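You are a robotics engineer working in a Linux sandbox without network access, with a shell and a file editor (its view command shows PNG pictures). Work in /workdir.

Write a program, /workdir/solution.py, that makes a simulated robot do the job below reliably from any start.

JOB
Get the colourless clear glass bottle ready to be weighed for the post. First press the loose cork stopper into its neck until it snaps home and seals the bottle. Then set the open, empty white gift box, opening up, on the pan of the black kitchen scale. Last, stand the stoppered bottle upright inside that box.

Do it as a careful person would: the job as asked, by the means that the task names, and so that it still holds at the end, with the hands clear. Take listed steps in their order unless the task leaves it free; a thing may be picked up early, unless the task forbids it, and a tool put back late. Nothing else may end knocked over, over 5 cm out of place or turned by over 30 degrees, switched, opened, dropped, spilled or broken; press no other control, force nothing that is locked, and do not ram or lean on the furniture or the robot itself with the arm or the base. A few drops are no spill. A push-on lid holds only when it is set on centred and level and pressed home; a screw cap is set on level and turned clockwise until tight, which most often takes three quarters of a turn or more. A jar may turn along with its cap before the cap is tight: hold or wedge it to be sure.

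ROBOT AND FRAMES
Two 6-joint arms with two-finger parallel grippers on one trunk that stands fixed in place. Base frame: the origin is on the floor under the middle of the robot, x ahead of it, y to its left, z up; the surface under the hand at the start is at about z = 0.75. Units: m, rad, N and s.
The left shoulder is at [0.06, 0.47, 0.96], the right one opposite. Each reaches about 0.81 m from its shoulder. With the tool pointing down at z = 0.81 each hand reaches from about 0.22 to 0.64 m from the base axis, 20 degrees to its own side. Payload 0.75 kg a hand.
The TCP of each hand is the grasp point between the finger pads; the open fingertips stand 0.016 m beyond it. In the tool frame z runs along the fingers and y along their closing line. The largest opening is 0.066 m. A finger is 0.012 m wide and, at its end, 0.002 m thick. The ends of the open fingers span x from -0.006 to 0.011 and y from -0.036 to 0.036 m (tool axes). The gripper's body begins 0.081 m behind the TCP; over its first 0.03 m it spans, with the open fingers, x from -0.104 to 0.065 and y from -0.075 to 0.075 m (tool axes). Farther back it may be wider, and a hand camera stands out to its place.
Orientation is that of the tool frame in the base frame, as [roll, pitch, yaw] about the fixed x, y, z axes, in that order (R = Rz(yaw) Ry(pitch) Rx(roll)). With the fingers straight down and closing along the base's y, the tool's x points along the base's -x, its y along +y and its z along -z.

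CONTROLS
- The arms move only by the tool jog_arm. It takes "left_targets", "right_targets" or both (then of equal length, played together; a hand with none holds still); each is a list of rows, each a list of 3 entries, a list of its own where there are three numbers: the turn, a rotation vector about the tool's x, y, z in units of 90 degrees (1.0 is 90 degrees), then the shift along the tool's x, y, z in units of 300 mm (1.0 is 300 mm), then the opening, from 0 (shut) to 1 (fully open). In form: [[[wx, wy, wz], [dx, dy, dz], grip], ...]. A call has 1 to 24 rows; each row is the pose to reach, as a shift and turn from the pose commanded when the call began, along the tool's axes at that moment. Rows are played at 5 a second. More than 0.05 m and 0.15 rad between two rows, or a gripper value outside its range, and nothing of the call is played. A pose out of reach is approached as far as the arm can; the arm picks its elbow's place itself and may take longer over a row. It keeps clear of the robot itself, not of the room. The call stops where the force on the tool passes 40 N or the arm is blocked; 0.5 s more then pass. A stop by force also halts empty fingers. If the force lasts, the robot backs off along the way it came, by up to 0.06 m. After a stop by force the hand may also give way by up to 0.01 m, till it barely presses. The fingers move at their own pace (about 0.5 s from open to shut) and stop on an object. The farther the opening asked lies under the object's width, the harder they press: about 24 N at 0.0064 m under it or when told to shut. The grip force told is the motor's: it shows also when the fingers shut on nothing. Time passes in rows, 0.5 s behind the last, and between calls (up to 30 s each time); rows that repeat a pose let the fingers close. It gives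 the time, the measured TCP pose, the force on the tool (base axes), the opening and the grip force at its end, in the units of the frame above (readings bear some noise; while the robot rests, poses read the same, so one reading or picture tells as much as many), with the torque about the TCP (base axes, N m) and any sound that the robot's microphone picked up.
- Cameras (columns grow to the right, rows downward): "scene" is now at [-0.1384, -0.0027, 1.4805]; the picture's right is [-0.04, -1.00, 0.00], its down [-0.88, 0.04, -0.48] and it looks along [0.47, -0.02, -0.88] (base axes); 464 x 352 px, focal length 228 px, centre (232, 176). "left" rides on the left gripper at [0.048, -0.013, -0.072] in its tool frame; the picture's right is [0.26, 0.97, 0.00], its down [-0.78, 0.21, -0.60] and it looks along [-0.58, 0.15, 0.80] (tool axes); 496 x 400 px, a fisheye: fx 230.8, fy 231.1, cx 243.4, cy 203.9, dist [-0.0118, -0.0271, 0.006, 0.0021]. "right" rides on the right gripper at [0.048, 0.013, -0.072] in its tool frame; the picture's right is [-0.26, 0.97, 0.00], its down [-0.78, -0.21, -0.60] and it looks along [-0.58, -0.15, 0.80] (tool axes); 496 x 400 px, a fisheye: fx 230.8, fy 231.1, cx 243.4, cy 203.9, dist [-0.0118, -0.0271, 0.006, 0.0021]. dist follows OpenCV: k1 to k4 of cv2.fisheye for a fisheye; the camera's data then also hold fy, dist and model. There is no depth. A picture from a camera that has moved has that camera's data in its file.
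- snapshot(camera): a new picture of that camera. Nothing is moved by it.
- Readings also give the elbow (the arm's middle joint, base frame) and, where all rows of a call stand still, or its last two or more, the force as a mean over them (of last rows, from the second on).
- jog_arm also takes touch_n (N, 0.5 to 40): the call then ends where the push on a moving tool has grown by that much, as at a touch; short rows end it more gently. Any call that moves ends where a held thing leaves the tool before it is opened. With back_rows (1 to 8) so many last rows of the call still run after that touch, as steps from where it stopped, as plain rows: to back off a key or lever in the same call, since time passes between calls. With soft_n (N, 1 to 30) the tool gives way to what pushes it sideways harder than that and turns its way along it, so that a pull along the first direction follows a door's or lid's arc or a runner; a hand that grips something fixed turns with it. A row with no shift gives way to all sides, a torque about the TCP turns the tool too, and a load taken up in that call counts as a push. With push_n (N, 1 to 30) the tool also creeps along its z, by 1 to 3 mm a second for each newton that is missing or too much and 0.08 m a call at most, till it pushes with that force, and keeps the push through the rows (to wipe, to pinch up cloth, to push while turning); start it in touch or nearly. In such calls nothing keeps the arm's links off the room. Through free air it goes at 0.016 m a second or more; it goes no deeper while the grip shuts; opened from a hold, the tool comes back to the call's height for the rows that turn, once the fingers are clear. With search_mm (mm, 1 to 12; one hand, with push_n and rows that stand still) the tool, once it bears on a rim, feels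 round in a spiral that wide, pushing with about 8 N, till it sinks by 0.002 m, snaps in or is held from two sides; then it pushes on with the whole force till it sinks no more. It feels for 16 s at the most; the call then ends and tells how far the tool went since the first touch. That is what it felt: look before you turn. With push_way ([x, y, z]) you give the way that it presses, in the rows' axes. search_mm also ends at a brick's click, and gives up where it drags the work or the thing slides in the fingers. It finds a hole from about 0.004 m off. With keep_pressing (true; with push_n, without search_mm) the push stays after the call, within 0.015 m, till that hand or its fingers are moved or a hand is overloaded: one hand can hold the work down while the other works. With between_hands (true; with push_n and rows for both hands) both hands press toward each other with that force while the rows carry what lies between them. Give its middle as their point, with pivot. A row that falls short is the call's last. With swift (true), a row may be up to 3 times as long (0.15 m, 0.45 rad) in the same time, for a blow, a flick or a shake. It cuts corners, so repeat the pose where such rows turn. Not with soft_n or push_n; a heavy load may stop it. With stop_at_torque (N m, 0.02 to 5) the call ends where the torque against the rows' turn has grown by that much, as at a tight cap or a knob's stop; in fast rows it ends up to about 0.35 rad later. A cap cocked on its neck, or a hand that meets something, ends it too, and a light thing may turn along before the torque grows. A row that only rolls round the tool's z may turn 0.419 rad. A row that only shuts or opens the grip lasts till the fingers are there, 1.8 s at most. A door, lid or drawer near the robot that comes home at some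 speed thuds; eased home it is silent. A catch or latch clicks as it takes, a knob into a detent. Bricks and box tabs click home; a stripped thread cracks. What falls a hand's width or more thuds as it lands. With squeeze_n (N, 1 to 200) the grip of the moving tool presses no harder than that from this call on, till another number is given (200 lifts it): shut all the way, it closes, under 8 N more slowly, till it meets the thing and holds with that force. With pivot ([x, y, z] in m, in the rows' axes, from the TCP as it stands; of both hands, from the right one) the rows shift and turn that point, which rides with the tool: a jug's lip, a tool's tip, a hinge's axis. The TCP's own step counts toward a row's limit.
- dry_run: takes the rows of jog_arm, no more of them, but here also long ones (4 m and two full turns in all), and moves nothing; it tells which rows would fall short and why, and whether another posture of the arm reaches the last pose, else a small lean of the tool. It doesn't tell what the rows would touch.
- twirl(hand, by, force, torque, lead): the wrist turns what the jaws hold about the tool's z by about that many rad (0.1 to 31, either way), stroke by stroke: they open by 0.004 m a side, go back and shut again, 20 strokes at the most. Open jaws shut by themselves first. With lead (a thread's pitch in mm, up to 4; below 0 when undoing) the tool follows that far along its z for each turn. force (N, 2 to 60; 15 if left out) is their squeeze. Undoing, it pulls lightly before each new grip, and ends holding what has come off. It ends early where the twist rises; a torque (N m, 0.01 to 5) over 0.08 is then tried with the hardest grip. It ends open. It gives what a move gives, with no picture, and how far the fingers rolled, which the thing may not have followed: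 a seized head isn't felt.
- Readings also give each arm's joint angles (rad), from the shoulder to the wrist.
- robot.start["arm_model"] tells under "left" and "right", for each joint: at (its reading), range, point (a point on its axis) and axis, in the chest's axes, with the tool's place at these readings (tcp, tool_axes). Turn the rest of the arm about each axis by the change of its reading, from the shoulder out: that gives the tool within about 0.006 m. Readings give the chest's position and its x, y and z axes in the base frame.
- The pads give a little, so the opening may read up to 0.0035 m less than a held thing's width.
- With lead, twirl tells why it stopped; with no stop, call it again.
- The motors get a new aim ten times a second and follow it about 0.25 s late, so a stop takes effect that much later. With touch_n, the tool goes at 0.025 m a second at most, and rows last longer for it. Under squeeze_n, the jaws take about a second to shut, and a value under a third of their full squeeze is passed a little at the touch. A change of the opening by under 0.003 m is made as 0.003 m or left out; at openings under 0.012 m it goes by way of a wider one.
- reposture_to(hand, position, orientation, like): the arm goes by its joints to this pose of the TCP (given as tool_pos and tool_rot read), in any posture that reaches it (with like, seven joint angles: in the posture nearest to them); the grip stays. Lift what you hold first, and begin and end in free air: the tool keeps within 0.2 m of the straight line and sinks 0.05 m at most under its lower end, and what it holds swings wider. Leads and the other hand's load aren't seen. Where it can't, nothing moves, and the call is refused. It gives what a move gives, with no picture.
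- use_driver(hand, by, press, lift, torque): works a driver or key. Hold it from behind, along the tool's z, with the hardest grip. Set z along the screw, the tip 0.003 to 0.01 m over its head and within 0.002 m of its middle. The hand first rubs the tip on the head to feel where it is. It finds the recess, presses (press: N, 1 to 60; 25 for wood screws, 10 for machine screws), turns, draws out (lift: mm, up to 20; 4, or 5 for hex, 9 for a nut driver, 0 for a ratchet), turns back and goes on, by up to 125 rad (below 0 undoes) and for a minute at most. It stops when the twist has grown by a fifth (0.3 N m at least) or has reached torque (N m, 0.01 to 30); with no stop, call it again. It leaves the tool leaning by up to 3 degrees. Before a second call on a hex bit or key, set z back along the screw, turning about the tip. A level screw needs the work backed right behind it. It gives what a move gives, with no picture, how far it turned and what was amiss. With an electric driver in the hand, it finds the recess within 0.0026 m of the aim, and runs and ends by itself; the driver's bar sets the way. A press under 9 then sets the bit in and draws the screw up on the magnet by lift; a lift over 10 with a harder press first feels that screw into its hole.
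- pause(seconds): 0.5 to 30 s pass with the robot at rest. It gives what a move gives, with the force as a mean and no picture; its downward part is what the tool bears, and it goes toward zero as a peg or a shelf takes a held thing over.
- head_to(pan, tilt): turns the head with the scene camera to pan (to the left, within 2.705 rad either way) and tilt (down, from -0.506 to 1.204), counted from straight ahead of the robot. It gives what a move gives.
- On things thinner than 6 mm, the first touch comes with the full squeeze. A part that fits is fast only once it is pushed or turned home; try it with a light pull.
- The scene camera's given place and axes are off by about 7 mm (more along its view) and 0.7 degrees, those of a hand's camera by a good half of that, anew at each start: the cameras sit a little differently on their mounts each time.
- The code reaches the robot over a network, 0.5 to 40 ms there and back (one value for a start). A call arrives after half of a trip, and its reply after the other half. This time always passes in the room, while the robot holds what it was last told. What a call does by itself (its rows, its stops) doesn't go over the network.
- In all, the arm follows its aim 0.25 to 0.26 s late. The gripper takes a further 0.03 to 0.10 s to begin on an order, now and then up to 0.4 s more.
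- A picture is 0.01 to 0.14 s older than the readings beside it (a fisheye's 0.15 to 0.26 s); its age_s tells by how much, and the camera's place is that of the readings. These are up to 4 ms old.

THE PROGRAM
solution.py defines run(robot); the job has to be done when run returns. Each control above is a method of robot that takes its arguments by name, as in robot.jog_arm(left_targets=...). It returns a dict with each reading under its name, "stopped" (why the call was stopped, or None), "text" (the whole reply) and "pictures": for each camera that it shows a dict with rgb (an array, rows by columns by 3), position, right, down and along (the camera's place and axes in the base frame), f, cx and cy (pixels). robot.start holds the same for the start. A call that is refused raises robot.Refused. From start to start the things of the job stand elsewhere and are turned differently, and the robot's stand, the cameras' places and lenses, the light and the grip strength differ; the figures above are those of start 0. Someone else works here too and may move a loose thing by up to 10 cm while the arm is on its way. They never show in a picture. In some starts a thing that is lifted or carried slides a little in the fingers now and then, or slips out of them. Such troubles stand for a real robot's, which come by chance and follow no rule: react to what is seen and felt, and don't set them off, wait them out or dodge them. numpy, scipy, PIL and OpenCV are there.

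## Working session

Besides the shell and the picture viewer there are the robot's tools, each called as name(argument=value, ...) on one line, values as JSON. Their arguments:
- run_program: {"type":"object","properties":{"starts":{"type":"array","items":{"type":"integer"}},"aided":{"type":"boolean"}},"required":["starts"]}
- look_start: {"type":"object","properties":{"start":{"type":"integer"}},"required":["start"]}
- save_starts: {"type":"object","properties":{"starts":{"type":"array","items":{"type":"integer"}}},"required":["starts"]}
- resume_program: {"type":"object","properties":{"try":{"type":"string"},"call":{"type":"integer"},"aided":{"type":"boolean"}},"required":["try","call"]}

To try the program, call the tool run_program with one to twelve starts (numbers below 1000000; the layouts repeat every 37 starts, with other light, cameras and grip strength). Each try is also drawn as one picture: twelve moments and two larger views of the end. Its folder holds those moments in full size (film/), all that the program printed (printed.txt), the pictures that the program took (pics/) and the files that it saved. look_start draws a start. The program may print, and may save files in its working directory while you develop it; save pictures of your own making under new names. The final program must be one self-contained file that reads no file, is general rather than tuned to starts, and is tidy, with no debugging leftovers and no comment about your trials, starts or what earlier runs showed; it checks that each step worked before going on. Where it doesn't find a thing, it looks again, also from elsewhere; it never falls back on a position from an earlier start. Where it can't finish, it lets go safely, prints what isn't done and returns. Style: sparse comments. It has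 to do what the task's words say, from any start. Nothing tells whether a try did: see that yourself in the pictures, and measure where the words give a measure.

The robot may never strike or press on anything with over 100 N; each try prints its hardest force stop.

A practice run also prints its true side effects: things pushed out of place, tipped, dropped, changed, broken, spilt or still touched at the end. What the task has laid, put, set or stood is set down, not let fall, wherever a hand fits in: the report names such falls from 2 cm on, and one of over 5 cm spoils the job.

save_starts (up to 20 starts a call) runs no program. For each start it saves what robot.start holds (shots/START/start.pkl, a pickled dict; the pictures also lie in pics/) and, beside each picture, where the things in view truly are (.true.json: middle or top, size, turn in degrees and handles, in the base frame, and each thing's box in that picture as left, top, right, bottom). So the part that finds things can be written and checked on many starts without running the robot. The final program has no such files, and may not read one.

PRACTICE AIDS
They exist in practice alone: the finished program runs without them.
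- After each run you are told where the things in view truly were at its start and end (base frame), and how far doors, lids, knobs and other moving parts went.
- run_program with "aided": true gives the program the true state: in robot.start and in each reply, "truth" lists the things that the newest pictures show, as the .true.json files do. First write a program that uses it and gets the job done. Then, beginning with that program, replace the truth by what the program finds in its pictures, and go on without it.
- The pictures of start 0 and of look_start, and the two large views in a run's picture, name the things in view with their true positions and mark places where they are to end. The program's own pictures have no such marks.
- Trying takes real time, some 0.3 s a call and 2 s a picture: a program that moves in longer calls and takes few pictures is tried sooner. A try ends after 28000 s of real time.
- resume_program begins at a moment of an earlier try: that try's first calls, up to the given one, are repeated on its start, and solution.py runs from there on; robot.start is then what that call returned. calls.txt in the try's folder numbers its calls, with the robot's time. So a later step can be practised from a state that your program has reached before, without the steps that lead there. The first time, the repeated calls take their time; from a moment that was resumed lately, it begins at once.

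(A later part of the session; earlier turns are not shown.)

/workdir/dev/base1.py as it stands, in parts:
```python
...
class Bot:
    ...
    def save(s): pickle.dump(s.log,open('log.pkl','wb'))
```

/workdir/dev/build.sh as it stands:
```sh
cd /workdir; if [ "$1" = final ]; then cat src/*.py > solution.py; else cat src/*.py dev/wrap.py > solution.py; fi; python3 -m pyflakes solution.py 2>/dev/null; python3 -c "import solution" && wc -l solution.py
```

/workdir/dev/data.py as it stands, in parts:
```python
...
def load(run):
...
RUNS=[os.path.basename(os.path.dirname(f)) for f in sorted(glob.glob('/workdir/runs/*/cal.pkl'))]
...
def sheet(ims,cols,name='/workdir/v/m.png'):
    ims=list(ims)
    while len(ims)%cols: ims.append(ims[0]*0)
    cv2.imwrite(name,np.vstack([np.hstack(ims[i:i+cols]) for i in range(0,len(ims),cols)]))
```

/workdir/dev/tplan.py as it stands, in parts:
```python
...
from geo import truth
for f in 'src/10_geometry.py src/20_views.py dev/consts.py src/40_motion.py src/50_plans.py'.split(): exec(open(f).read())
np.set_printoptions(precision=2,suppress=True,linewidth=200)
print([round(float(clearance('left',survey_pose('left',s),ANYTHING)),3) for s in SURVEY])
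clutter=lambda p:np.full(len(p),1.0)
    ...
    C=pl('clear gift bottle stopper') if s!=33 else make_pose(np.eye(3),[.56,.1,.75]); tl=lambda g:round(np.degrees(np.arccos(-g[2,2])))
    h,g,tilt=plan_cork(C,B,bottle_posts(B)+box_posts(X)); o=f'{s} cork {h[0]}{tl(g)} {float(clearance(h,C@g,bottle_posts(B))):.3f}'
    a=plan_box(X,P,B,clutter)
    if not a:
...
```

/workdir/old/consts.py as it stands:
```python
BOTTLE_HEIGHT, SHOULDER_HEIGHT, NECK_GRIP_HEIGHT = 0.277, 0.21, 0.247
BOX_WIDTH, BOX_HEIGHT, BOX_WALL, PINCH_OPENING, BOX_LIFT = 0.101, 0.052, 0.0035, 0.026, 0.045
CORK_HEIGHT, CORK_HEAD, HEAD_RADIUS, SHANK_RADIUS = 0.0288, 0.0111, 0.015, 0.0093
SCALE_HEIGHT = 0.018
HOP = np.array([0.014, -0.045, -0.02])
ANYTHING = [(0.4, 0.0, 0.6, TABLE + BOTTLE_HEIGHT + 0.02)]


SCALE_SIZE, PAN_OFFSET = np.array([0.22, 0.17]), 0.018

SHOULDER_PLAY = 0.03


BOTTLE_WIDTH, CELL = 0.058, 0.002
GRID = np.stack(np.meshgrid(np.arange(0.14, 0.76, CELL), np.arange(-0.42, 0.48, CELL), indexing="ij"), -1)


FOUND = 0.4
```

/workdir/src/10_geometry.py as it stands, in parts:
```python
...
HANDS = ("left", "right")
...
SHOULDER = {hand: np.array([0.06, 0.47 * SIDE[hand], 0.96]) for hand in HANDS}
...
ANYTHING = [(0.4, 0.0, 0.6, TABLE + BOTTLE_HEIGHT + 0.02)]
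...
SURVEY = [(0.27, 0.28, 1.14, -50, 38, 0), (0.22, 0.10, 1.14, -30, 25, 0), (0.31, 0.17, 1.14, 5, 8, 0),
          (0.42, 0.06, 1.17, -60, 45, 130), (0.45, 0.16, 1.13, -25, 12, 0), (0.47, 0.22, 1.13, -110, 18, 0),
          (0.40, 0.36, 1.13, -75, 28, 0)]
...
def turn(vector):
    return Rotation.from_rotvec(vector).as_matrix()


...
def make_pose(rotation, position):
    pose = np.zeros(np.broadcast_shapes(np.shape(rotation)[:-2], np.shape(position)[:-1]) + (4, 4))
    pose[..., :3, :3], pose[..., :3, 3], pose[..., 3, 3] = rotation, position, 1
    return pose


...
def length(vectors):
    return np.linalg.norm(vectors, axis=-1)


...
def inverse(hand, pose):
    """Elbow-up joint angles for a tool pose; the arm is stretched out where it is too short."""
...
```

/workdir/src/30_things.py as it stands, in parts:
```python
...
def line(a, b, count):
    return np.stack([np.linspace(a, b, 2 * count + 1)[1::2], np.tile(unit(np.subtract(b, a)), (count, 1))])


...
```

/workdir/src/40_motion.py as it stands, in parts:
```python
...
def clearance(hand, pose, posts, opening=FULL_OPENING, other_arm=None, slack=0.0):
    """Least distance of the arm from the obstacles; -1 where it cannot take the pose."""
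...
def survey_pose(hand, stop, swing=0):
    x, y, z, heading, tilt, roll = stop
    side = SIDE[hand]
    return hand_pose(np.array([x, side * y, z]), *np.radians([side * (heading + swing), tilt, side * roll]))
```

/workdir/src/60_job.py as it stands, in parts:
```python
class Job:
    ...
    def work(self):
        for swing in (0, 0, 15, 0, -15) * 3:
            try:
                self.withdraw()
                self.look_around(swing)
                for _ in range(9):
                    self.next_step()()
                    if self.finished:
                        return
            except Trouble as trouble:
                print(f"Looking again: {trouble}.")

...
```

```bash
cd /workdir && wc -l src/* && sed -i "s# dev/consts.py##; s/h,g,tilt=plan_cork/h,g=plan_cork/; s/^print(\[round(float(clearance('left',survey_pose('left',s),ANYTHING)),3) for s in SURVEY\])/for w in (0,15,-15): print([round(float(clearance('left',survey_pose('left',s,w),ANYTHING)),3) for s in SURVEY])/; s/    a=plan_box(X,P,B,clutter)$/    hp,tp=plan_press(B); o+=f' press {hp[0]}{np.degrees(tp):.0f}'; a=plan_box(X,P,B,clutter)/" dev/tplan.py && python3 dev/tplan.py
```

```text
  155 src/10_geometry.py
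  168 src/20_views.py
  214 src/30_things.py
  230 src/40_motion.py
  128 src/50_plans.py
  304 src/60_job.py
 1199 total
[0.079, 0.078, 0.077, 0.091, 0.067, 0.068, 0.068]
[0.079, 0.078, 0.077, 0.091, 0.067, 0.068, 0.068]
[0.079, 0.078, 0.077, -1.0, 0.067, -1.0, 0.068]
0 cork l45 0.025 press l0 box r10 sk0 el0.98,2.02 bot l50 -1 t0.1
1 cork l35 0.013 press l0 box r10 sk0 el1.12,2.02 bot r50 -3 t0.1
2 cork l15 0.053 press l10 box r40 sk0 el0.93,2.03 bot r40 2 t0.1
3 cork l20 0.048 press l5 box l50 sk-15 el0.99,0.93 bot l50 0 t0.1
4 cork l50 0.027 press l0 box r40 sk0 el0.90,1.49 bot r40 2 t0.1
5 cork l20 0.073 press l0 box l40 sk0 el1.06,1.03 bot l50 0 t0.1
6 cork l40 0.008 press l0 box r10 sk0 el0.88,1.88 bot l50 -1 t0.1
7 cork l40 0.013 press l0 box r10 sk0 el0.98,1.88 bot l50 -2 t0.1
8 cork l40 0.033 press l10 relay l20 [0.52 0.04] box r40 sk0 el0.94,1.62 bot r50 -1 t0.2
9 cork l40 0.019 press l5 box r20 sk0 el0.90,1.98 bot l50 1 t0.1
10 cork l35 0.028 press l10 box r50 sk0 el0.88,2.25 bot r50 -2 t0.1
11 cork l45 0.023 press l10 box r30 sk0 el0.95,1.93 bot l60 -2 t0.1
12 cork l50 0.030 press l0 box r40 sk0 el0.96,2.16 bot r40 2 t0.1
13 cork l20 0.025 press l5 box r40 sk0 el0.89,1.82 bot r40 -0 t0.1
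14 cork l20 0.043 press l0 box r40 sk0 el0.87,2.03 bot r50 0 t0.1
15 cork l20 0.062 press l0 box l30 sk0 el1.70,0.82 bot r40 -0 t0.1
16 cork l20 0.047 press l5 box r30 sk0 el0.88,2.04 bot r40 -1 t0.1
17 cork l15 0.073 press l15 box r40 sk0 el0.86,2.00 bot r40 2 t0.1
18 cork l25 0.051 press r10 relay l10 [0.44 0.02] box r20 sk0 el0.98,1.79 bot r40 1 t0.2
19 cork l15 0.039 press l5 relay l10 [0.47 0.1 ] box r40 sk0 el0.80,1.48 bot l50 -0 t0.2
20 cork l15 0.039 press l0 box r50 sk0 el0.89,2.22 bot l50 0 t0.1
21 cork l15 0.044 press l10 box r10 sk0 el0.76,1.88 bot l50 1 t0.1
22 cork l45 0.028 press l0 box r50 sk0 el0.90,2.00 bot r50 2 t0.1
23 cork l20 0.031 press l0 box l50 sk0 el1.35,0.99 bot l50 1 t0.1
24 cork l20 0.043 press l5 relay l10 [0.5  0.08] box r40 sk0 el0.79,1.69 bot l40 -1 t0.2
25 cork l35 0.029 press l0 box l50 sk-15 el0.88,0.93 bot r50 0 t0.1
26 cork l20 0.040 press l10 relay l10 [0.51 0.1 ] box r50 sk0 el0.95,1.59 bot l50 -1 t0.2
27 cork l20 0.040 press l0 box r30 sk0 el0.83,1.78 bot r40 1 t0.1
28 cork l35 0.033 press l0 box r40 sk0 el1.06,2.00 bot r40 -1 t0.1
29 cork l45 0.022 press l0 relay l40 [0.46 0.08] box r40 sk0 el0.81,1.69 bot l50 -1 t0.2
30 cork l45 0.022 press l0 box r30 sk0 el1.01,2.08 bot r50 2 t0.1
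31 cork l45 0.020 press l0 box r40 sk0 el0.91,1.86 bot r50 0 t0.1
32 cork l20 0.024 press l15 box r20 sk0 el0.95,2.13 bot r40 -1 t0.1
33 cork l20 0.048 press l15 box r30 sk0 el0.90,1.78 bot r50 0 t0.1
34 cork l45 0.013 press l0 box r50 sk-0 el1.01,2.10 bot l40 -2 t0.1
35 cork l20 0.062 press l0 box l50 sk15 el1.45,0.98 bot r40 3 t0.1
36 cork l45 0.035 press l25 box r20 sk0 el1.07,1.98 bot r50 3 t0.1
```

```bash
cd /workdir && sed -i 's/(0, 0, 15, 0, -15) \* 3/(0, 0, 15, 0, 25) * 3/' src/60_job.py && python3 -c "
exec(open('dev/data.py').read())
print([round(float(clearance('left',survey_pose('left',s,25),ANYTHING)),3) for s in SURVEY])" && sh dev/build.sh
```

```text
[0.079, 0.078, 0.077, 0.091, 0.067, 0.068, 0.068]
1250 solution.py
```

run_program(starts=[3], aided=true)

```text
start 3: the program ran to its end; ended at 413 s after 336 calls; force stops 0; side effects: none; picture: runs/009_start3/film.png
truly, at the start (base frame, m): clear gift bottle middle [0.313, 0.062, 0.888], turned 18.0 degrees; gift box middle [0.488, 0.078, 0.776], turned -10.0 degrees; kitchen scale pan top [0.368, -0.08, 0.768], turned -90.0 degrees; clear gift bottle stopper middle [0.32, 0.22, 0.764], turned -90.0 degrees; kitchen scale tare button middle [0.264, -0.135, 0.769], slid to -0.0 (shut 0.0, open 0.002); kitchen scale middle [0.35, -0.08, 0.759], turned -90.0 degrees
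truly, at the end (base frame, m): clear gift bottle middle [0.366, -0.087, 0.91], turned -2.0 degrees; gift box middle [0.367, -0.087, 0.794], turned -15.0 degrees; kitchen scale pan top [0.368, -0.08, 0.768], turned -90.0 degrees; gift box top [0.367, -0.087, 0.772], turned -15.0 degrees; clear gift bottle stopper middle [0.366, -0.086, 1.047], turned -74.0 degrees; dial middle [0.61, 0.255, 0.798], turned to 0.0 degrees (shut 0.0, open 355.0); sponge middle [0.6, 0.4, 0.766]; silver rhinestone strip middle [0.552, -0.32, 0.751], its own corners [[0.446, -0.283, 0.751], [0.442, -0.298, 0.751], [0.661, -0.349, 0.751], [0.665, -0.334, 0.751]], 100% lying open; kitchen timer middle [0.61, 0.255, 0.767], turned -80.0 degrees; kitchen scale tare button middle [0.264, -0.135, 0.769], slid to -0.0 (shut 0.0, open 0.002)
truly, parts that move: kitchen scale tare button slides from 0 (shut) to 2 (open) mm: -0 at the start, -0 to -0 on the way, -0 at the end; dial turns from 0 (shut) to 355 (open) degrees: 0 at the start, 0 to 0 on the way, 0 at the end
Looking again: there is no clear way for the left arm.
Looking again: there is no clear way for the left arm.
Looking again: there is no clear way for the left arm.
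Looking again: there is no clear way for the left arm.
Done: the corked bottle stands in the box on the scale.
```

```bash
cd /workdir && cut -c1-150 runs/009_start3/dev.txt | awk 'NR<=62 || /TROUBLE|==/' | head -120
```

```text
[1] == withdraw 1
[3] grip l [0.3027, 0.185, 1.1337] ld [0, 0, 0] F [2, -2, 4] 0.066 
[5] == look_around 10
[52] calibrated 0.772
[52] found scale [0.3505, -0.0813, 0.7477] 0 [0.35, -0.08, 0.759]
[52] found box [0.4908, 0.0767, 0.75] 2 [0.488, 0.078, 0.776]
[52] found bottle [0.314, 0.0618, 0.7498] 0 [0.313, 0.062, 0.888]
[52] found cork [0.3217, 0.219, 0.7504] 0 [0.32, 0.22, 0.764]
[52] == pick_cork 0
[52] plan cork left 20
[55] cork expect l s=0.82 [0.3216, 0.2196, 0.7479] d [-0.1, 0.6, -2.4] 0 [0.32, 0.22, 0.764] 0
[55] cork follow l s=0.82 [0.3215, 0.2192, 0.7473] d [-0.0, -0.4, -0.6] 0 [0.32, 0.22, 0.764] 0
[57] bottle expect sr s=0.63 [0.3112, 0.062, 0.7483] d [-2.8, 0.2, -1.5] 0 [0.313, 0.062, 0.888] 0
[60] cork expect l s=0.88 [0.3217, 0.2202, 0.7487] d [0.1, 1.0, 1.4] 0 [0.32, 0.22, 0.764] 0
[60] cork follow ll s=0.84 [0.3216, 0.2202, 0.7487] d [-0.0, 0.0, 0.0] 0 [0.32, 0.22, 0.764] 0
[62] bottle expect sr s=0.63 [0.3111, 0.0615, 0.7486] d [-2.9, -0.3, -1.2] 0 [0.313, 0.062, 0.888] 0
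[65] cork expect l s=0.93 [0.3218, 0.2203, 0.7492] d [0.2, 0.1, 0.5] 0 [0.32, 0.22, 0.764] 0
[65] cork follow lll s=0.86 [0.3217, 0.2204, 0.7491] d [-0.1, 0.1, -0.1] 0 [0.32, 0.22, 0.764] 0
[67] settle l [0.3207, 0.2207, 0.7785] ld [-4, 3, -6] F [3, 0, 6] 0.066 
[69] cork expect l s=0.91 [0.3218, 0.2204, 0.7492] d [0.1, -0.0, 0.2] 0 [0.32, 0.22, 0.764] 0
[69] cork follow llll s=0.87 [0.3217, 0.2207, 0.7493] d [-0.1, 0.3, 0.1] 0 [0.32, 0.22, 0.764] 0
[70] grip l [0.3203, 0.2201, 0.7784] ld [-4, 3, -6] F [0, 0, 8] 0.0281 
[74] reach l [0.3256, 0.2446, 0.8636] ld [4, 0, 8] F [0, -1, -10] 0.0281 
[77] bottle expect sr s=0.62 [0.3112, 0.0616, 0.7483] d [-2.8, -0.2, -1.5] 0 [0.313, 0.062, 0.888] 0
[77] == insert_cork 0
[80] neck expect l s=0.64 [0.3148, 0.063, 0.7521] d [0.8, 1.2, 2.2] 0 [0.313, 0.062, 0.888] 0
[80] neck follow l s=0.65 [0.3148, 0.0632, 0.7524] d [-0.0, 0.2, 0.4] 0 [0.313, 0.062, 0.888] 0
[83] neck expect l s=0.86 [0.3138, 0.0617, 0.7484] d [-0.9, -1.5, -4.1] 0 [0.313, 0.062, 0.888] 0
[83] neck follow ll s=0.71 [0.3147, 0.0615, 0.7466] d [0.9, -0.2, -1.8] 0 [0.313, 0.062, 0.888] 0
[86] neck expect l s=0.78 [0.3147, 0.0618, 0.7481] d [-0.1, 0.2, 1.5] 0 [0.313, 0.062, 0.888] 0
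[86] neck follow lll s=0.72 [0.3148, 0.0615, 0.7464] d [0.2, -0.3, -1.7] 0 [0.313, 0.062, 0.888] 0
[86] cork sight_cork l s=0.91 [0.3156, 0.0591, 1.0572] d [-0.0, -0.3, -0.0] 1 [0.314, 0.059, 1.073] 2
[86] cork sight_cork l s=0.90 [0.3152, 0.0593, 1.0574] d [-0.4, -0.1, 0.1] 0 [0.314, 0.059, 1.073] 2
[89] neck expect l s=0.74 [0.3154, 0.0617, 0.747] d [0.5, 0.1, 0.6] 0 [0.313, 0.062, 0.888] 0
[89] neck follow llll s=0.70 [0.315, 0.0616, 0.7466] d [-0.3, -0.1, -0.4] 0 [0.313, 0.062, 0.888] 0
[89] cork sight_cork l s=0.86 [0.315, 0.061, 1.0457] d [0.6, 0.0, -0.2] 1 [0.313, 0.061, 1.061] 1
[89] cork sight_cork l s=0.84 [0.3145, 0.0613, 1.0459] d [0.2, 0.3, -0.0] 0 [0.313, 0.061, 1.061] 1
[93] settle l [0.315, 0.0624, 1.0585] ld [-1, -1, -8] F [2, -1, 6] 0.0281 
[99] cork sight_cork l s=0.75 [0.3131, 0.0621, 1.0181] d [-1.1, 0.2, 0.4] 2 [0.313, 0.061, 1.033] 2
[99] cork sight_cork l s=0.77 [0.3142, 0.0618, 1.0177] d [-0.0, -0.1, -0.1] 0 [0.313, 0.061, 1.033] 2
[99] collar expect l s=1.03 [0.314, 0.0618, 0.7502] d [-1.0, 0.3, 3.6] 0 [0.313, 0.062, 0.889] 0
[99] TRY True
[101] grip l [0.3153, 0.0598, 1.0471] ld [0, -1, -10] F [2, -5, 3] 0.0452 
[107] grip l [0.3125, 0.0649, 1.0696] ld [-2, 2, 11] F [7, -8, 0] 0.066 
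[108] == press_cork 149
[108] plan press left 5
[111] corked expect l s=1.19 [0.314, 0.0623, 0.7512] d [-1.0, 0.8, 4.6] 0 [0.313, 0.062, 0.888] 0
[111] corked follow l s=1.22 [0.3139, 0.0624, 0.7515] d [-0.1, 0.1, 0.2] 0 [0.313, 0.062, 0.888] 0
[114] corked expect l s=1.16 [0.3141, 0.0625, 0.752] d [0.1, 0.1, 0.6] 0 [0.313, 0.062, 0.888] 0
[114] corked follow ll s=1.18 [0.3141, 0.0624, 0.7517] d [-0.0, -0.1, -0.4] 0 [0.313, 0.062, 0.888] 0
[115] grip l [0.3158, 0.0599, 1.0786] ld [1, -2, -2] F [-4, 6, -1] 0.0117 
[118] settle l [0.3143, 0.0609, 1.0633] ld [-2, 0, -7] F [3, -2, 5] 0.0117 
[119] bend l [0.3138, 0.0616, 1.0607] ld [-1, 0, -7] F [2, -2, 6] 0.0117 
[120] bend l [0.3135, 0.0616, 1.0582] ld [0, 0, -8] F [1, -2, 5] 0.0117 
[121] bend l [0.3133, 0.062, 1.0569] ld [1, -1, -9] F [-1, 0, 7] 0.0117 
[122] bend l [0.3135, 0.062, 1.0567] ld [2, -1, -12] F [-7, 9, 4] 0.0117 
[123] bend l [0.3138, 0.0619, 1.0566] ld [2, -2, -15] F [-10, 15, 3] 0.0117 
[124] bend l [0.3139, 0.0617, 1.0564] ld [3, -2, -20] F [-4, 5, 15] 0.0117 
[125] >> ['heard: snap'] None
[125] bend l [0.3142, 0.0614, 1.0557] ld [3, -2, -24] F [-4, 6, 18] 0.0117 
[129] == withdraw 169
[132] grip l [0.3111, 0.0675, 1.1185] ld [1, -3, -3] F [-9, 14, -11] 0.066 
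[133] == move_box 176
[181] == withdraw 0
[184] TROUBLE there is no clear way for the left arm
[184] == withdraw 222
[187] TROUBLE there is no clear way for the left arm
[187] == withdraw 230
[190] TROUBLE there is no clear way for the left arm
[190] == withdraw 236
[193] TROUBLE there is no clear way for the left arm
[193] == withdraw 242
[197] == look_around 253
[244] == move_bottle 0
[327] == withdraw 0
[332] == inspect 412
```

View /workdir/runs/009_start3/film.png

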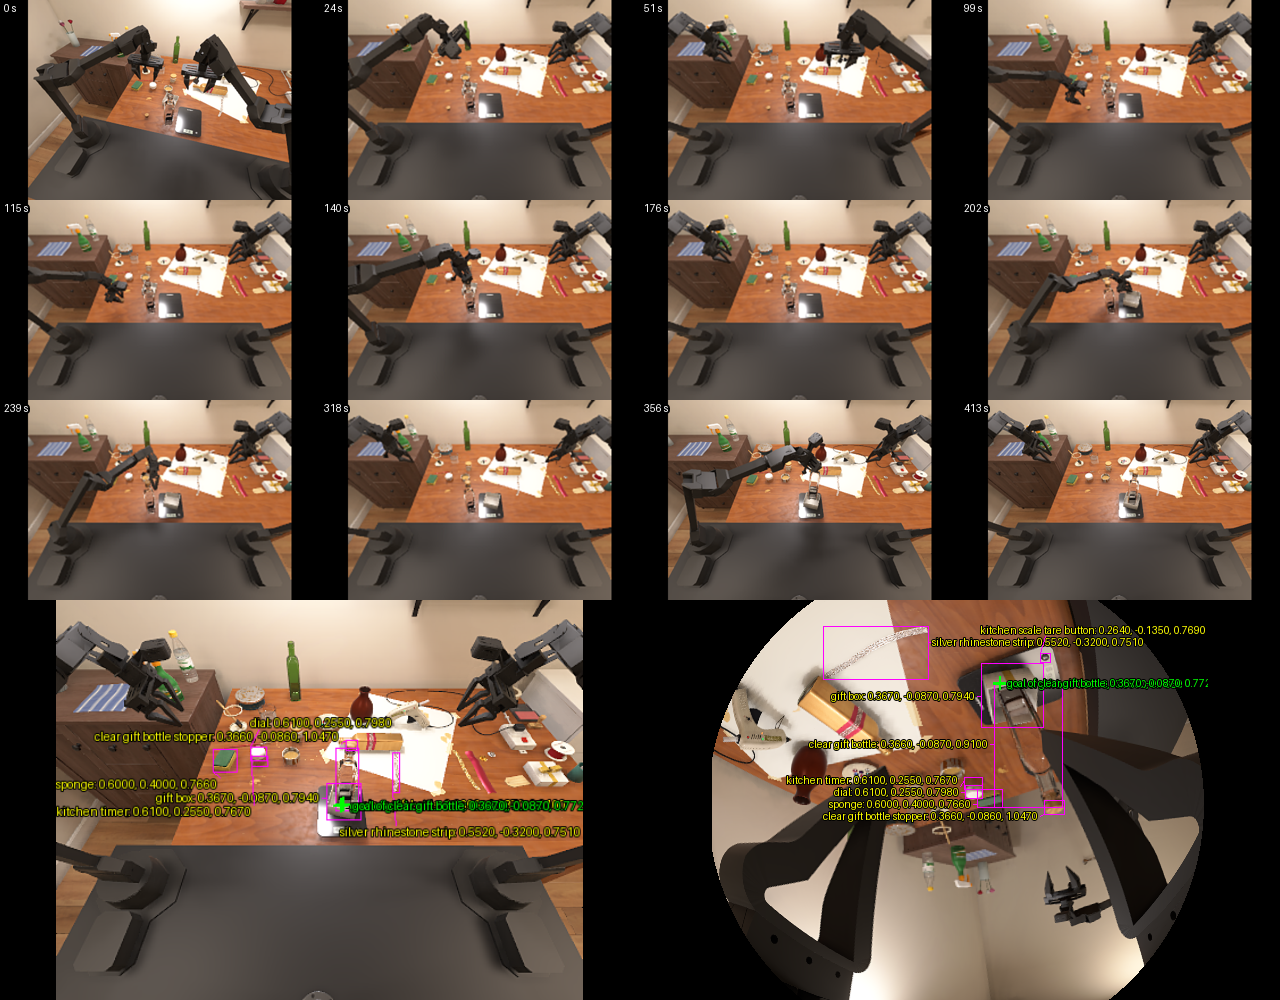

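```bash
cd /workdir && cut -c1-140 runs/009_start3/dev.txt | awk '/== move_box/{p=1} p' | grep -v " follow "
```

```text
[133] == move_box 176
[133] plan box left 50
[136] box expect l s=1.49 [0.4916, 0.0802, 0.7506] d [0.8, 3.5, 0.6] 1 [0.488, 0.078, 0.776] 0
[138] bottle expect sr s=0.55 [0.312, 0.0624, 0.7518] d [-2.1, 0.0, 0.1] 0 [0.313, 0.062, 0.888] 0
[140] reach l [0.5391, 0.0843, 0.8311] ld [0, 3, -4] F [6, -3, 4] 0.066 
[142] box expect l s=1.19 [0.4904, 0.0802, 0.7501] d [-1.2, -0.1, -0.5] 0 [0.488, 0.078, 0.776] 0
[143] grip l [0.5387, 0.0852, 0.8301] ld [0, 2, -3] F [6, -2, 3] 0.026 
[145] reach l [0.5398, 0.0867, 0.7988] ld [-2, 1, -6] F [-6, 3, 5] 0.026 
[149] box expect lsr s=0.68 [0.4902, 0.0778, 0.7494] d [-0.6, -2.1, -0.8] 0 [0.488, 0.078, 0.776] 0
[150] grip l [0.5387, 0.0862, 0.7981] ld [-1, 2, -6] F [-10, 5, 5] 0.0026 
[153] bottle expect sr s=0.60 [0.3115, 0.0622, 0.7516] d [-2.6, -0.2, -0.1] 0 [0.313, 0.062, 0.888] 0
[159] reach l [0.541, 0.0836, 0.8379] ld [5, -3, 27] F [-1, 1, -9] 0.0026 
[160] reach l [0.5212, 0.0409, 0.8476] ld [4, -3, 21] F [-4, 3, -6] 0.0026 
[162] reach l [0.4208, -0.0821, 0.8435] ld [-3, -2, -1] F [-11, 13, 3] 0.0026 
[166] scale expect lsr s=0.89 [0.3512, -0.0803, 0.747] d [0.7, 1.0, -0.7] 0 [0.35, -0.08, 0.759] 0
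[167] reach l [0.4197, -0.0831, 0.8267] ld [-1, -2, -1] F [-14, 15, 5] 0.0026 
[171] sink l [0.4192, -0.0843, 0.8217] ld [-3, 1, -8] F [0, 2, 6] 0.0026 0.0098
[172] grip l [0.4192, -0.0843, 0.8218] ld [-3, 1, -8] F [-4, 3, 1] 0.0265 
[179] grip l [0.4209, -0.086, 0.8956] ld [1, -2, 28] F [0, -1, -8] 0.0655 
[181] box expect l s=1.63 [0.369, -0.0869, 0.7677] d [0.5, -5.5, 2.0] 0 [0.367, -0.087, 0.794] 0
[181] == withdraw 0
[184] grip l [0.3958, -0.0581, 0.9522] ld [-2, 1, 23] F [15, -14, -3] 0.0655 
[184] TROUBLE there is no clear way for the left arm
[184] == withdraw 222
[187] grip l [0.3523, -0.0132, 0.9797] ld [-3, 1, 20] F [23, -24, 1] 0.0655 
[187] TROUBLE there is no clear way for the left arm
[187] == withdraw 230
[190] grip l [0.3173, 0.0221, 0.9916] ld [-2, 1, 17] F [22, -22, 2] 0.0655 
[190] TROUBLE there is no clear way for the left arm
[190] == withdraw 236
[193] grip l [0.2985, 0.017, 1.013] ld [-3, 2, 18] F [19, -18, -1] 0.0655 
[193] TROUBLE there is no clear way for the left arm
[193] == withdraw 242
[196] grip l [0.2879, 0.0059, 1.025] ld [-3, 2, 18] F [19, -17, -2] 0.0655 
[197] == look_around 253
[244] found scale [0.3505, -0.0812, 0.7482] 0 [0.35, -0.08, 0.759]
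[244] found box [0.369, -0.089, 0.7689] 3 [0.367, -0.087, 0.794]
[244] found bottle [0.3144, 0.0609, 0.75] 0 [0.313, 0.061, 0.888]
[244] == move_bottle 0
[244] plan bottle left 50
[247] corked expect l s=0.77 [0.3147, 0.061, 0.7499] d [0.2, 0.0, -0.0] 0 [0.313, 0.061, 0.888] 0
[248] reach l [0.2894, 0.0715, 1.0236] ld [2, 0, -7] F [-2, -2, 7] 0.0655 
[250] corked expect l s=0.90 [0.3156, 0.0605, 0.7502] d [1.1, -0.5, 0.2] 0 [0.313, 0.061, 0.888] 0
[252] reach l [0.3201, 0.0585, 0.9963] ld [1, -3, -1] F [-5, 13, -1] 0.0655 
[254] corked expect l s=0.71 [0.3138, 0.0612, 0.7497] d [-0.6, 0.2, -0.5] 0 [0.313, 0.061, 0.888] 0
[255] grip l [0.3207, 0.0579, 0.9966] ld [1, -3, -1] F [-2, 5, 3] 0.0302 
[260] reach l [0.3213, 0.055, 1.093] ld [0, 3, 24] F [2, -3, -14] 0.0294 
[262] reach l [0.3752, -0.0942, 1.0948] ld [1, -1, 7] F [-12, 23, -13] 0.0291 
[265] box expect sr s=1.05 [0.3691, -0.0886, 0.7698] d [0.0, 0.4, 0.9] 0 [0.367, -0.087, 0.794] 0
[267] reach l [0.3707, -0.0904, 1.0882] ld [-4, 6, 36] F [5, -11, -9] 0.0289 
[290] sink l [0.3725, -0.096, 1.0492] ld [1, -1, 6] F [-7, 16, -6] 0.0289 -0.0046
[295] reach l [0.372, -0.0922, 1.0271] ld [0, 3, 38] F [4, -10, -9] 0.0286 
[319] sink l [0.375, -0.0973, 1.0264] ld [0, 1, -33] F [-8, 10, 13] 0.0286 0.0076
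[320] grip l [0.376, -0.0966, 0.9994] ld [0, 1, -6] F [0, -2, 4] 0.0658 
[327] corked expect l s=0.80 [0.3663, -0.0852, 0.7725] d [-2.8, 3.8, 0.0] 0 [0.366, -0.087, 0.91] 0
[327] == withdraw 0
[330] grip l [0.3462, -0.046, 1.1024] ld [-1, -1, 9] F [-4, 9, -8] 0.0658 
[332] == inspect 412
[336] scale expect lsr s=1.02 [0.3512, -0.0805, 0.7481] d [0.7, 0.7, -0.2] 0 [0.35, -0.08, 0.759] 0
[336] box expect lsr s=0.89 [0.3699, -0.0872, 0.7693] d [0.9, 1.8, 0.4] 0 [0.367, -0.087, 0.794] 0
[336] bottle expect lsr s=0.43 [0.3682, -0.0859, 0.7723] d [2.2, -0.9, -0.3] 7 [0.366, -0.087, 0.91] 0
```

```bash
cd /workdir && grep -E "ld \[[-0-9]+, [-0-9]+, -(1[1-9]|[23][0-9])\]" runs/008*/dev.txt | grep -v press | cut -c1-170; cat dev/jl.py; python3 - <<'E'
exec(open('/workdir/dev/data.py').read())
L=pickle.load(open('/workdir/runs/009_start3/log.pkl','rb'))
for i in list(range(255,270))+list(range(278,298))+[319,320]:
    n,k,o=L[i]
    t=[(x['centre'],x['tilt']) for x in o.get('truth',[]) if x['name']=='clear gift bottle']
    print(i,n,o.get('left_tool_pos'),o.get('left_gripper_width'),o.get('left_gripper_force'),o.get('left_joint angles'),t)
E
```

```text
runs/008_start8/dev.txt:[76] down [0.3715, 0.0762, 1.0575] ld [-1, -1, -11] F [0, 2, 9] 0.0282 ([0.371, 0.074, 1.041], 1) ([0.372, 0.073, 0.889], 0)
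runs/008_start8/dev.txt:[156] set [0.5564, 0.0738, 0.7963] ld [0, 4, -12] F [-2, 0, 9] 0.0026 ([0.52, 0.038, 0.776], 0) ([0.372, 0.073, 0.888], 0)
runs/008_start8/dev.txt:[158] set [0.5565, 0.0738, 0.7963] ld [0, 4, -15] F [-4, 3, 11] 0.0026 ([0.52, 0.038, 0.776], 0) ([0.372, 0.073, 0.888], 0)
runs/008_start8/dev.txt:[195] low [0.538, 0.0896, 0.796] ld [-3, 12, -21] F [-18, 12, 12] 0.0026 ([0.513, 0.045, 0.777], 1) ([0.372, 0.073, 0.888], 0)
runs/008_start8/dev.txt:[197] set [0.5381, 0.0896, 0.796] ld [-4, 13, -24] F [8, -9, 16] 0.0026 ([0.513, 0.045, 0.777], 1) ([0.372, 0.073, 0.888], 0)
runs/008_start8/dev.txt:[199] set [0.5379, 0.0894, 0.7935] ld [-5, 13, -24] F [21, -19, 15] 0.0029 ([0.513, 0.044, 0.776], 0) ([0.372, 0.073, 0.888], 0)
runs/008_start8/dev.txt:[201] set [0.5376, 0.0902, 0.7928] ld [-5, 13, -27] F [-16, 10, 13] 0.0026 ([0.513, 0.045, 0.777], 1) ([0.372, 0.073, 0.888], 0)
runs/008_start8/dev.txt:[218] box0 [0.5568, 0.0275, 0.7935] ld [-4, -9, -24] F [13, 8, 10] 0.0262 ([0.512, 0.047, 0.776], 0) ([0.372, 0.073, 0.888], 0)
runs/008_start8/dev.txt:[220] boxheld [0.5553, 0.0297, 0.7939] ld [-3, -11, -25] F [7, 6, 11] 0.0035 ([0.512, 0.045, 0.776], 0) ([0.372, 0.073, 0.888], 0)
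runs/008_start8/dev.txt:[237] set [0.4623, -0.1256, 0.8128] ld [-1, -3, -11] F [-10, -4, 9] 0.0026 ([0.414, -0.126, 0.794], 0) ([0.372, 0.073, 0.888], 0)
import sys,pickle; sys.path.insert(0,'dev')
exec(open('src/10_geometry.py').read())
np.set_printoptions(precision=1,suppress=True,linewidth=200,formatter={'float':lambda x:f'{x:6.1f}'})
def series(run,h):
    L=pickle.load(open(f'runs/{run}/log.pkl','rb'))
    rp=lambda o:make_pose(Rotation.from_euler('xyz',o[h+'_tool_rot']).as_matrix(),o[h+'_tool_pos'])
    C=rp(L[0][2]); out=[]
    for i,(n,k,o) in enumerate(L):
        if h+'_targets' not in k: continue
        w,d,g=k[h+'_targets'][-1]; C=C@make_pose(turn(np.array(w)*np.pi/2),np.array(d)*.3)
        if o['stopped']: C=rp(o)
        out.append((i,inverse(h,C),inverse(h,rp(o)),C,rp(o)))
    return out
if __name__=='__main__':
    S=series(sys.argv[1],sys.argv[2]); a,b=int(sys.argv[3]),int(sys.argv[4])
    for p,s in zip(S,S[1:]):
        if a<=s[0]<=b: print(s[0],'dcmd',(s[1]-p[1])*1e3,'dq',(s[2]-p[2])*1e3,'lead',(s[1]-s[2])*1e3)
255 jog_arm [0.3224, 0.0632, 0.9951] 0.0302 29.1 [1.21, 0.099, 0.0, 1.908, -0.963, 0.668, 1.412] [([0.313, 0.061, 0.889], 0)]
256 jog_arm [0.3229, 0.0638, 0.9952] 0.0302 28.8 [1.21, 0.101, 0.0, 1.908, -0.965, 0.672, 1.417] [([0.314, 0.062, 0.889], 0)]
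257 jog_arm [0.3228, 0.0636, 0.9955] 0.0302 28.6 [1.21, 0.099, 0.0, 1.908, -0.967, 0.672, 1.419] [([0.314, 0.061, 0.889], 0)]
258 jog_arm [0.3224, 0.0634, 0.9974] 0.0302 28.9 [1.21, 0.096, 0.0, 1.908, -0.963, 0.67, 1.414] [([0.313, 0.061, 0.891], 0)]
259 jog_arm [0.3216, 0.0639, 1.0061] 0.0302 28.9 [1.21, 0.079, 0.0, 1.908, -0.963, 0.668, 1.412] [([0.314, 0.059, 0.899], 1)]
260 jog_arm [0.3215, 0.0595, 1.0909] 0.0294 26.5 [1.21, 0.019, 0.0, 1.676, -0.712, 0.873, 1.063] [([0.311, 0.059, 0.977], 1)]
261 jog_arm [0.3703, -0.0879, 1.1097] 0.0291 26.8 [1.079, 0.459, 0.0, 0.998, -0.066, 0.805, 0.162] [([0.36, -0.086, 0.994], 2)]
262 jog_arm [0.3758, -0.0908, 1.0953] 0.0291 26.5 [1.077, 0.489, 0.0, 0.99, -0.089, 0.805, 0.168] [([0.367, -0.086, 0.979], 1)]
263 pause [0.3759, -0.0909, 1.0953] 0.0291 26.6 [1.077, 0.489, 0.0, 0.988, -0.089, 0.803, 0.168] [([0.367, -0.086, 0.979], 1)]
264 snapshot None None None None [([0.367, -0.086, 0.979], 1)]
265 snapshot None None None None [([0.367, -0.086, 0.979], 1)]
266 jog_arm [0.3762, -0.0918, 1.0604] 0.0291 26.2 [1.08, 0.48, 0.0, 1.127, -0.119, 0.66, 0.201] [([0.368, -0.088, 0.944], 1)]
267 jog_arm [0.372, -0.0868, 1.0886] 0.0289 25.3 [1.082, 0.431, 0.0, 1.136, -0.117, 0.656, 0.199] [([0.365, -0.087, 0.972], 3)]
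268 jog_arm [0.372, -0.087, 1.089] 0.0289 24.9 [1.082, 0.431, 0.0, 1.136, -0.117, 0.654, 0.199] [([0.365, -0.088, 0.972], 4)]
269 jog_arm [0.3722, -0.0869, 1.0883] 0.0289 25.2 [1.082, 0.429, 0.0, 1.14, -0.12, 0.649, 0.201] [([0.366, -0.088, 0.972], 4)]
278 jog_arm [0.3707, -0.0877, 1.0866] 0.0289 25.3 [1.084, 0.429, 0.0, 1.145, -0.112, 0.646, 0.195] [([0.363, -0.088, 0.97], 3)]
279 jog_arm [0.3709, -0.0879, 1.0865] 0.0289 25.2 [1.084, 0.431, 0.0, 1.145, -0.113, 0.644, 0.195] [([0.363, -0.089, 0.97], 3)]
280 jog_arm [0.3712, -0.0881, 1.0812] 0.0289 25.7 [1.084, 0.438, 0.0, 1.147, -0.115, 0.648, 0.195] [([0.364, -0.087, 0.964], 3)]
281 jog_arm [0.3713, -0.0885, 1.0783] 0.0289 25.1 [1.084, 0.442, 0.0, 1.145, -0.113, 0.649, 0.194] [([0.363, -0.087, 0.962], 2)]
282 jog_arm [0.3715, -0.0895, 1.0763] 0.0289 25.5 [1.084, 0.445, 0.0, 1.148, -0.113, 0.642, 0.194] [([0.364, -0.088, 0.96], 3)]
283 jog_arm [0.3716, -0.0893, 1.0718] 0.0289 25.5 [1.084, 0.45, 0.0, 1.147, -0.112, 0.649, 0.194] [([0.363, -0.087, 0.955], 2)]
284 jog_arm [0.3717, -0.0899, 1.0694] 0.0289 25.0 [1.084, 0.456, 0.0, 1.147, -0.112, 0.646, 0.194] [([0.363, -0.087, 0.953], 2)]
285 jog_arm [0.3727, -0.0905, 1.0635] 0.0289 25.8 [1.084, 0.464, 0.0, 1.147, -0.115, 0.649, 0.194] [([0.363, -0.086, 0.947], 1)]
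286 jog_arm [0.373, -0.0905, 1.0635] 0.0289 25.2 [1.084, 0.464, 0.0, 1.147, -0.117, 0.648, 0.194] [([0.364, -0.086, 0.947], 1)]
287 jog_arm [0.3729, -0.0915, 1.0585] 0.0289 25.5 [1.084, 0.473, 0.0, 1.147, -0.113, 0.646, 0.194] [([0.363, -0.087, 0.942], 1)]
288 jog_arm [0.3728, -0.0919, 1.0562] 0.0289 24.9 [1.084, 0.476, 0.0, 1.147, -0.113, 0.646, 0.194] [([0.363, -0.087, 0.94], 1)]
289 jog_arm [0.3734, -0.0924, 1.0545] 0.0289 25.4 [1.084, 0.478, 0.0, 1.147, -0.113, 0.644, 0.194] [([0.363, -0.087, 0.938], 1)]
290 jog_arm [0.3739, -0.0924, 1.0496] 0.0289 25.0 [1.084, 0.487, 0.0, 1.147, -0.117, 0.646, 0.194] [([0.364, -0.086, 0.933], 1)]
291 jog_arm [0.3744, -0.0912, 1.0292] 0.0289 25.5 [1.084, 0.487, 0.0, 1.218, -0.14, 0.567, 0.232] [([0.364, -0.087, 0.913], 1)]
292 jog_arm [0.3755, -0.0923, 1.0274] 0.0289 25.3 [1.084, 0.487, 0.0, 1.234, -0.15, 0.536, 0.236] [([0.364, -0.087, 0.911], 1)]
293 jog_arm [0.3751, -0.0914, 1.0274] 0.0289 24.9 [1.084, 0.485, 0.0, 1.234, -0.15, 0.541, 0.237] [([0.364, -0.087, 0.911], 1)]
294 jog_arm [0.3736, -0.089, 1.0272] 0.0286 25.4 [1.084, 0.48, 0.0, 1.236, -0.145, 0.559, 0.237] [([0.364, -0.085, 0.911], 1)]
295 jog_arm [0.3738, -0.0885, 1.0275] 0.0286 25.4 [1.082, 0.48, 0.0, 1.236, -0.147, 0.56, 0.236] [([0.364, -0.085, 0.911], 1)]
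296 jog_arm [0.3744, -0.089, 1.0286] 0.0286 24.8 [1.082, 0.478, 0.0, 1.236, -0.148, 0.555, 0.236] [([0.365, -0.086, 0.912], 1)]
297 jog_arm [0.3744, -0.0889, 1.0289] 0.0286 25.0 [1.082, 0.478, 0.0, 1.236, -0.148, 0.555, 0.236] [([0.365, -0.086, 0.912], 1)]
319 jog_arm [0.377, -0.0935, 1.0268] 0.0286 24.4 [1.082, 0.496, 0.0, 1.22, -0.147, 0.543, 0.222] [([0.367, -0.087, 0.911], 0)]
320 jog_arm [0.3779, -0.0929, 0.9998] 0.0658 0.2 [1.08, 0.531, 0.0, 1.225, -0.143, 0.553, 0.223] [([0.366, -0.087, 0.91], 0)]
```

```bash
cd /workdir && cat > dev/lead.py <<'E'
exec(open('dev/data.py').read())
import matplotlib; matplotlib.use('Agg'); import matplotlib.pyplot as plt
rows=[]
for ri,run in enumerate(RUNS[3:]):
    L=pickle.load(open(f'runs/{run}/log.pkl','rb'))
    for hi,h in enumerate(HANDS):
        rp=lambda o:make_pose(Rotation.from_euler('xyz',o[h+'_tool_rot']).as_matrix(),o[h+'_tool_pos'])
        C=rp(L[0][2]); q0=inverse(h,C)
        for i,(n,k,o) in enumerate(L):
            if h+'_targets' not in k: continue
            Cs=[C]+[C@make_pose(turn(np.array(w)*np.pi/2),np.array(d)*.3) for w,d,g in k[h+'_targets']]; C=Cs[-1]
            Q=inverse(h,np.array(Cs)); q=inverse(h,rp(o))
            if o['stopped']: C=rp(o)
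            mono=(np.abs(np.diff(Q,axis=0)).sum(0)-np.abs(Q[-1]-Q[0]))<0.004
            w=o[h+'_gripper_width']; load=0.0286<w<0.032 and o[h+'_gripper_force']>10 and i>140
            rows.append(np.r_[ri*2+hi,load,length((rp(o)[:3,3]-SHOULDER[h])[:2]),q,(q-q0)*mono,Q[-1]-q]); q0=q
R=np.array(rows); np.save('dev/lead.npy',R)
f,A=plt.subplots(2,3,figsize=(15,8))
for j,a in enumerate(A.flat):
    for sg,m in((1,'v'),(-1,'^')):
        for ld in(0,1):
            s=(sg*R[:,9+j]>(0.004 if j==1 else 0.015))&(R[:,1]==ld); a.scatter(R[s,2],R[s,15+j]*1e3,c=[['b','c'],['r','m']][sg>0][ld],s=12)
    a.set_title(f'j{j} red=+ blue=- (light: load)'); a.grid()
plt.tight_layout(); plt.savefig('v/m.png',dpi=75)
E
python3 dev/lead.py
```

```text
Traceback (most recent call last):
  File "/workdir/dev/lead.py", line 2, in <module>
    import matplotlib; matplotlib.use('Agg'); import matplotlib.pyplot as plt
    ^^^^^^^^^^^^^^^^^
ModuleNotFoundError: No module named 'matplotlib'
```

View /workdir/v/m.png

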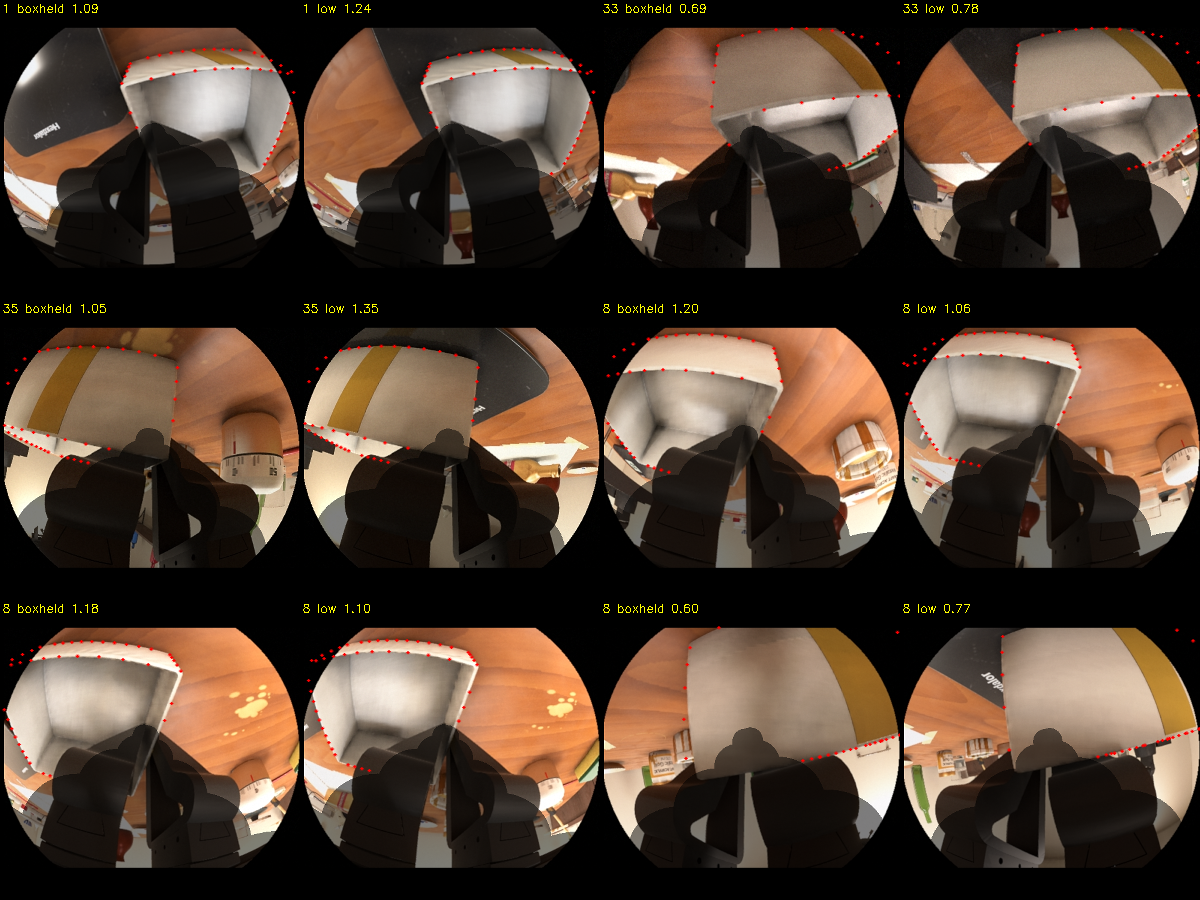

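```bash
cd /workdir && sed -i '/matplotlib/d; /^f,A=/,$d' dev/lead.py && cat >> dev/lead.py <<'E'
ims=[]
for j in range(6):
    im=np.full((400,400,3),255,np.uint8); P=lambda x,y:(int((x-.25)*800),int(200-y*2500))
    for y in np.arange(-.06,.07,.02): cv2.line(im,P(.25,y),P(.75,y),(200,200,200)); cv2.putText(im,f'{y*1e3:.0f}',P(.25,y),0,.35,0)
    for x in np.arange(.3,.75,.1): cv2.line(im,P(x,-.08),P(x,.08),(200,200,200)); cv2.putText(im,f'{x:.1f}',P(x,-.078),0,.35,0)
    for r in R:
        if abs(r[9+j])>(0.004 if j==1 else 0.015): cv2.circle(im,P(r[2],r[15+j]),2,[[(255,0,0),(200,200,0)],[(0,0,255),(255,0,255)]][int(r[9+j]>0)][int(r[1])],-1)
    cv2.putText(im,f'j{j} red + blue - (cyan/magenta load)',(30,12),0,.4,0); ims.append(im)
sheet(ims,3)
E
python3 dev/lead.py
```

```text
(no output)
```

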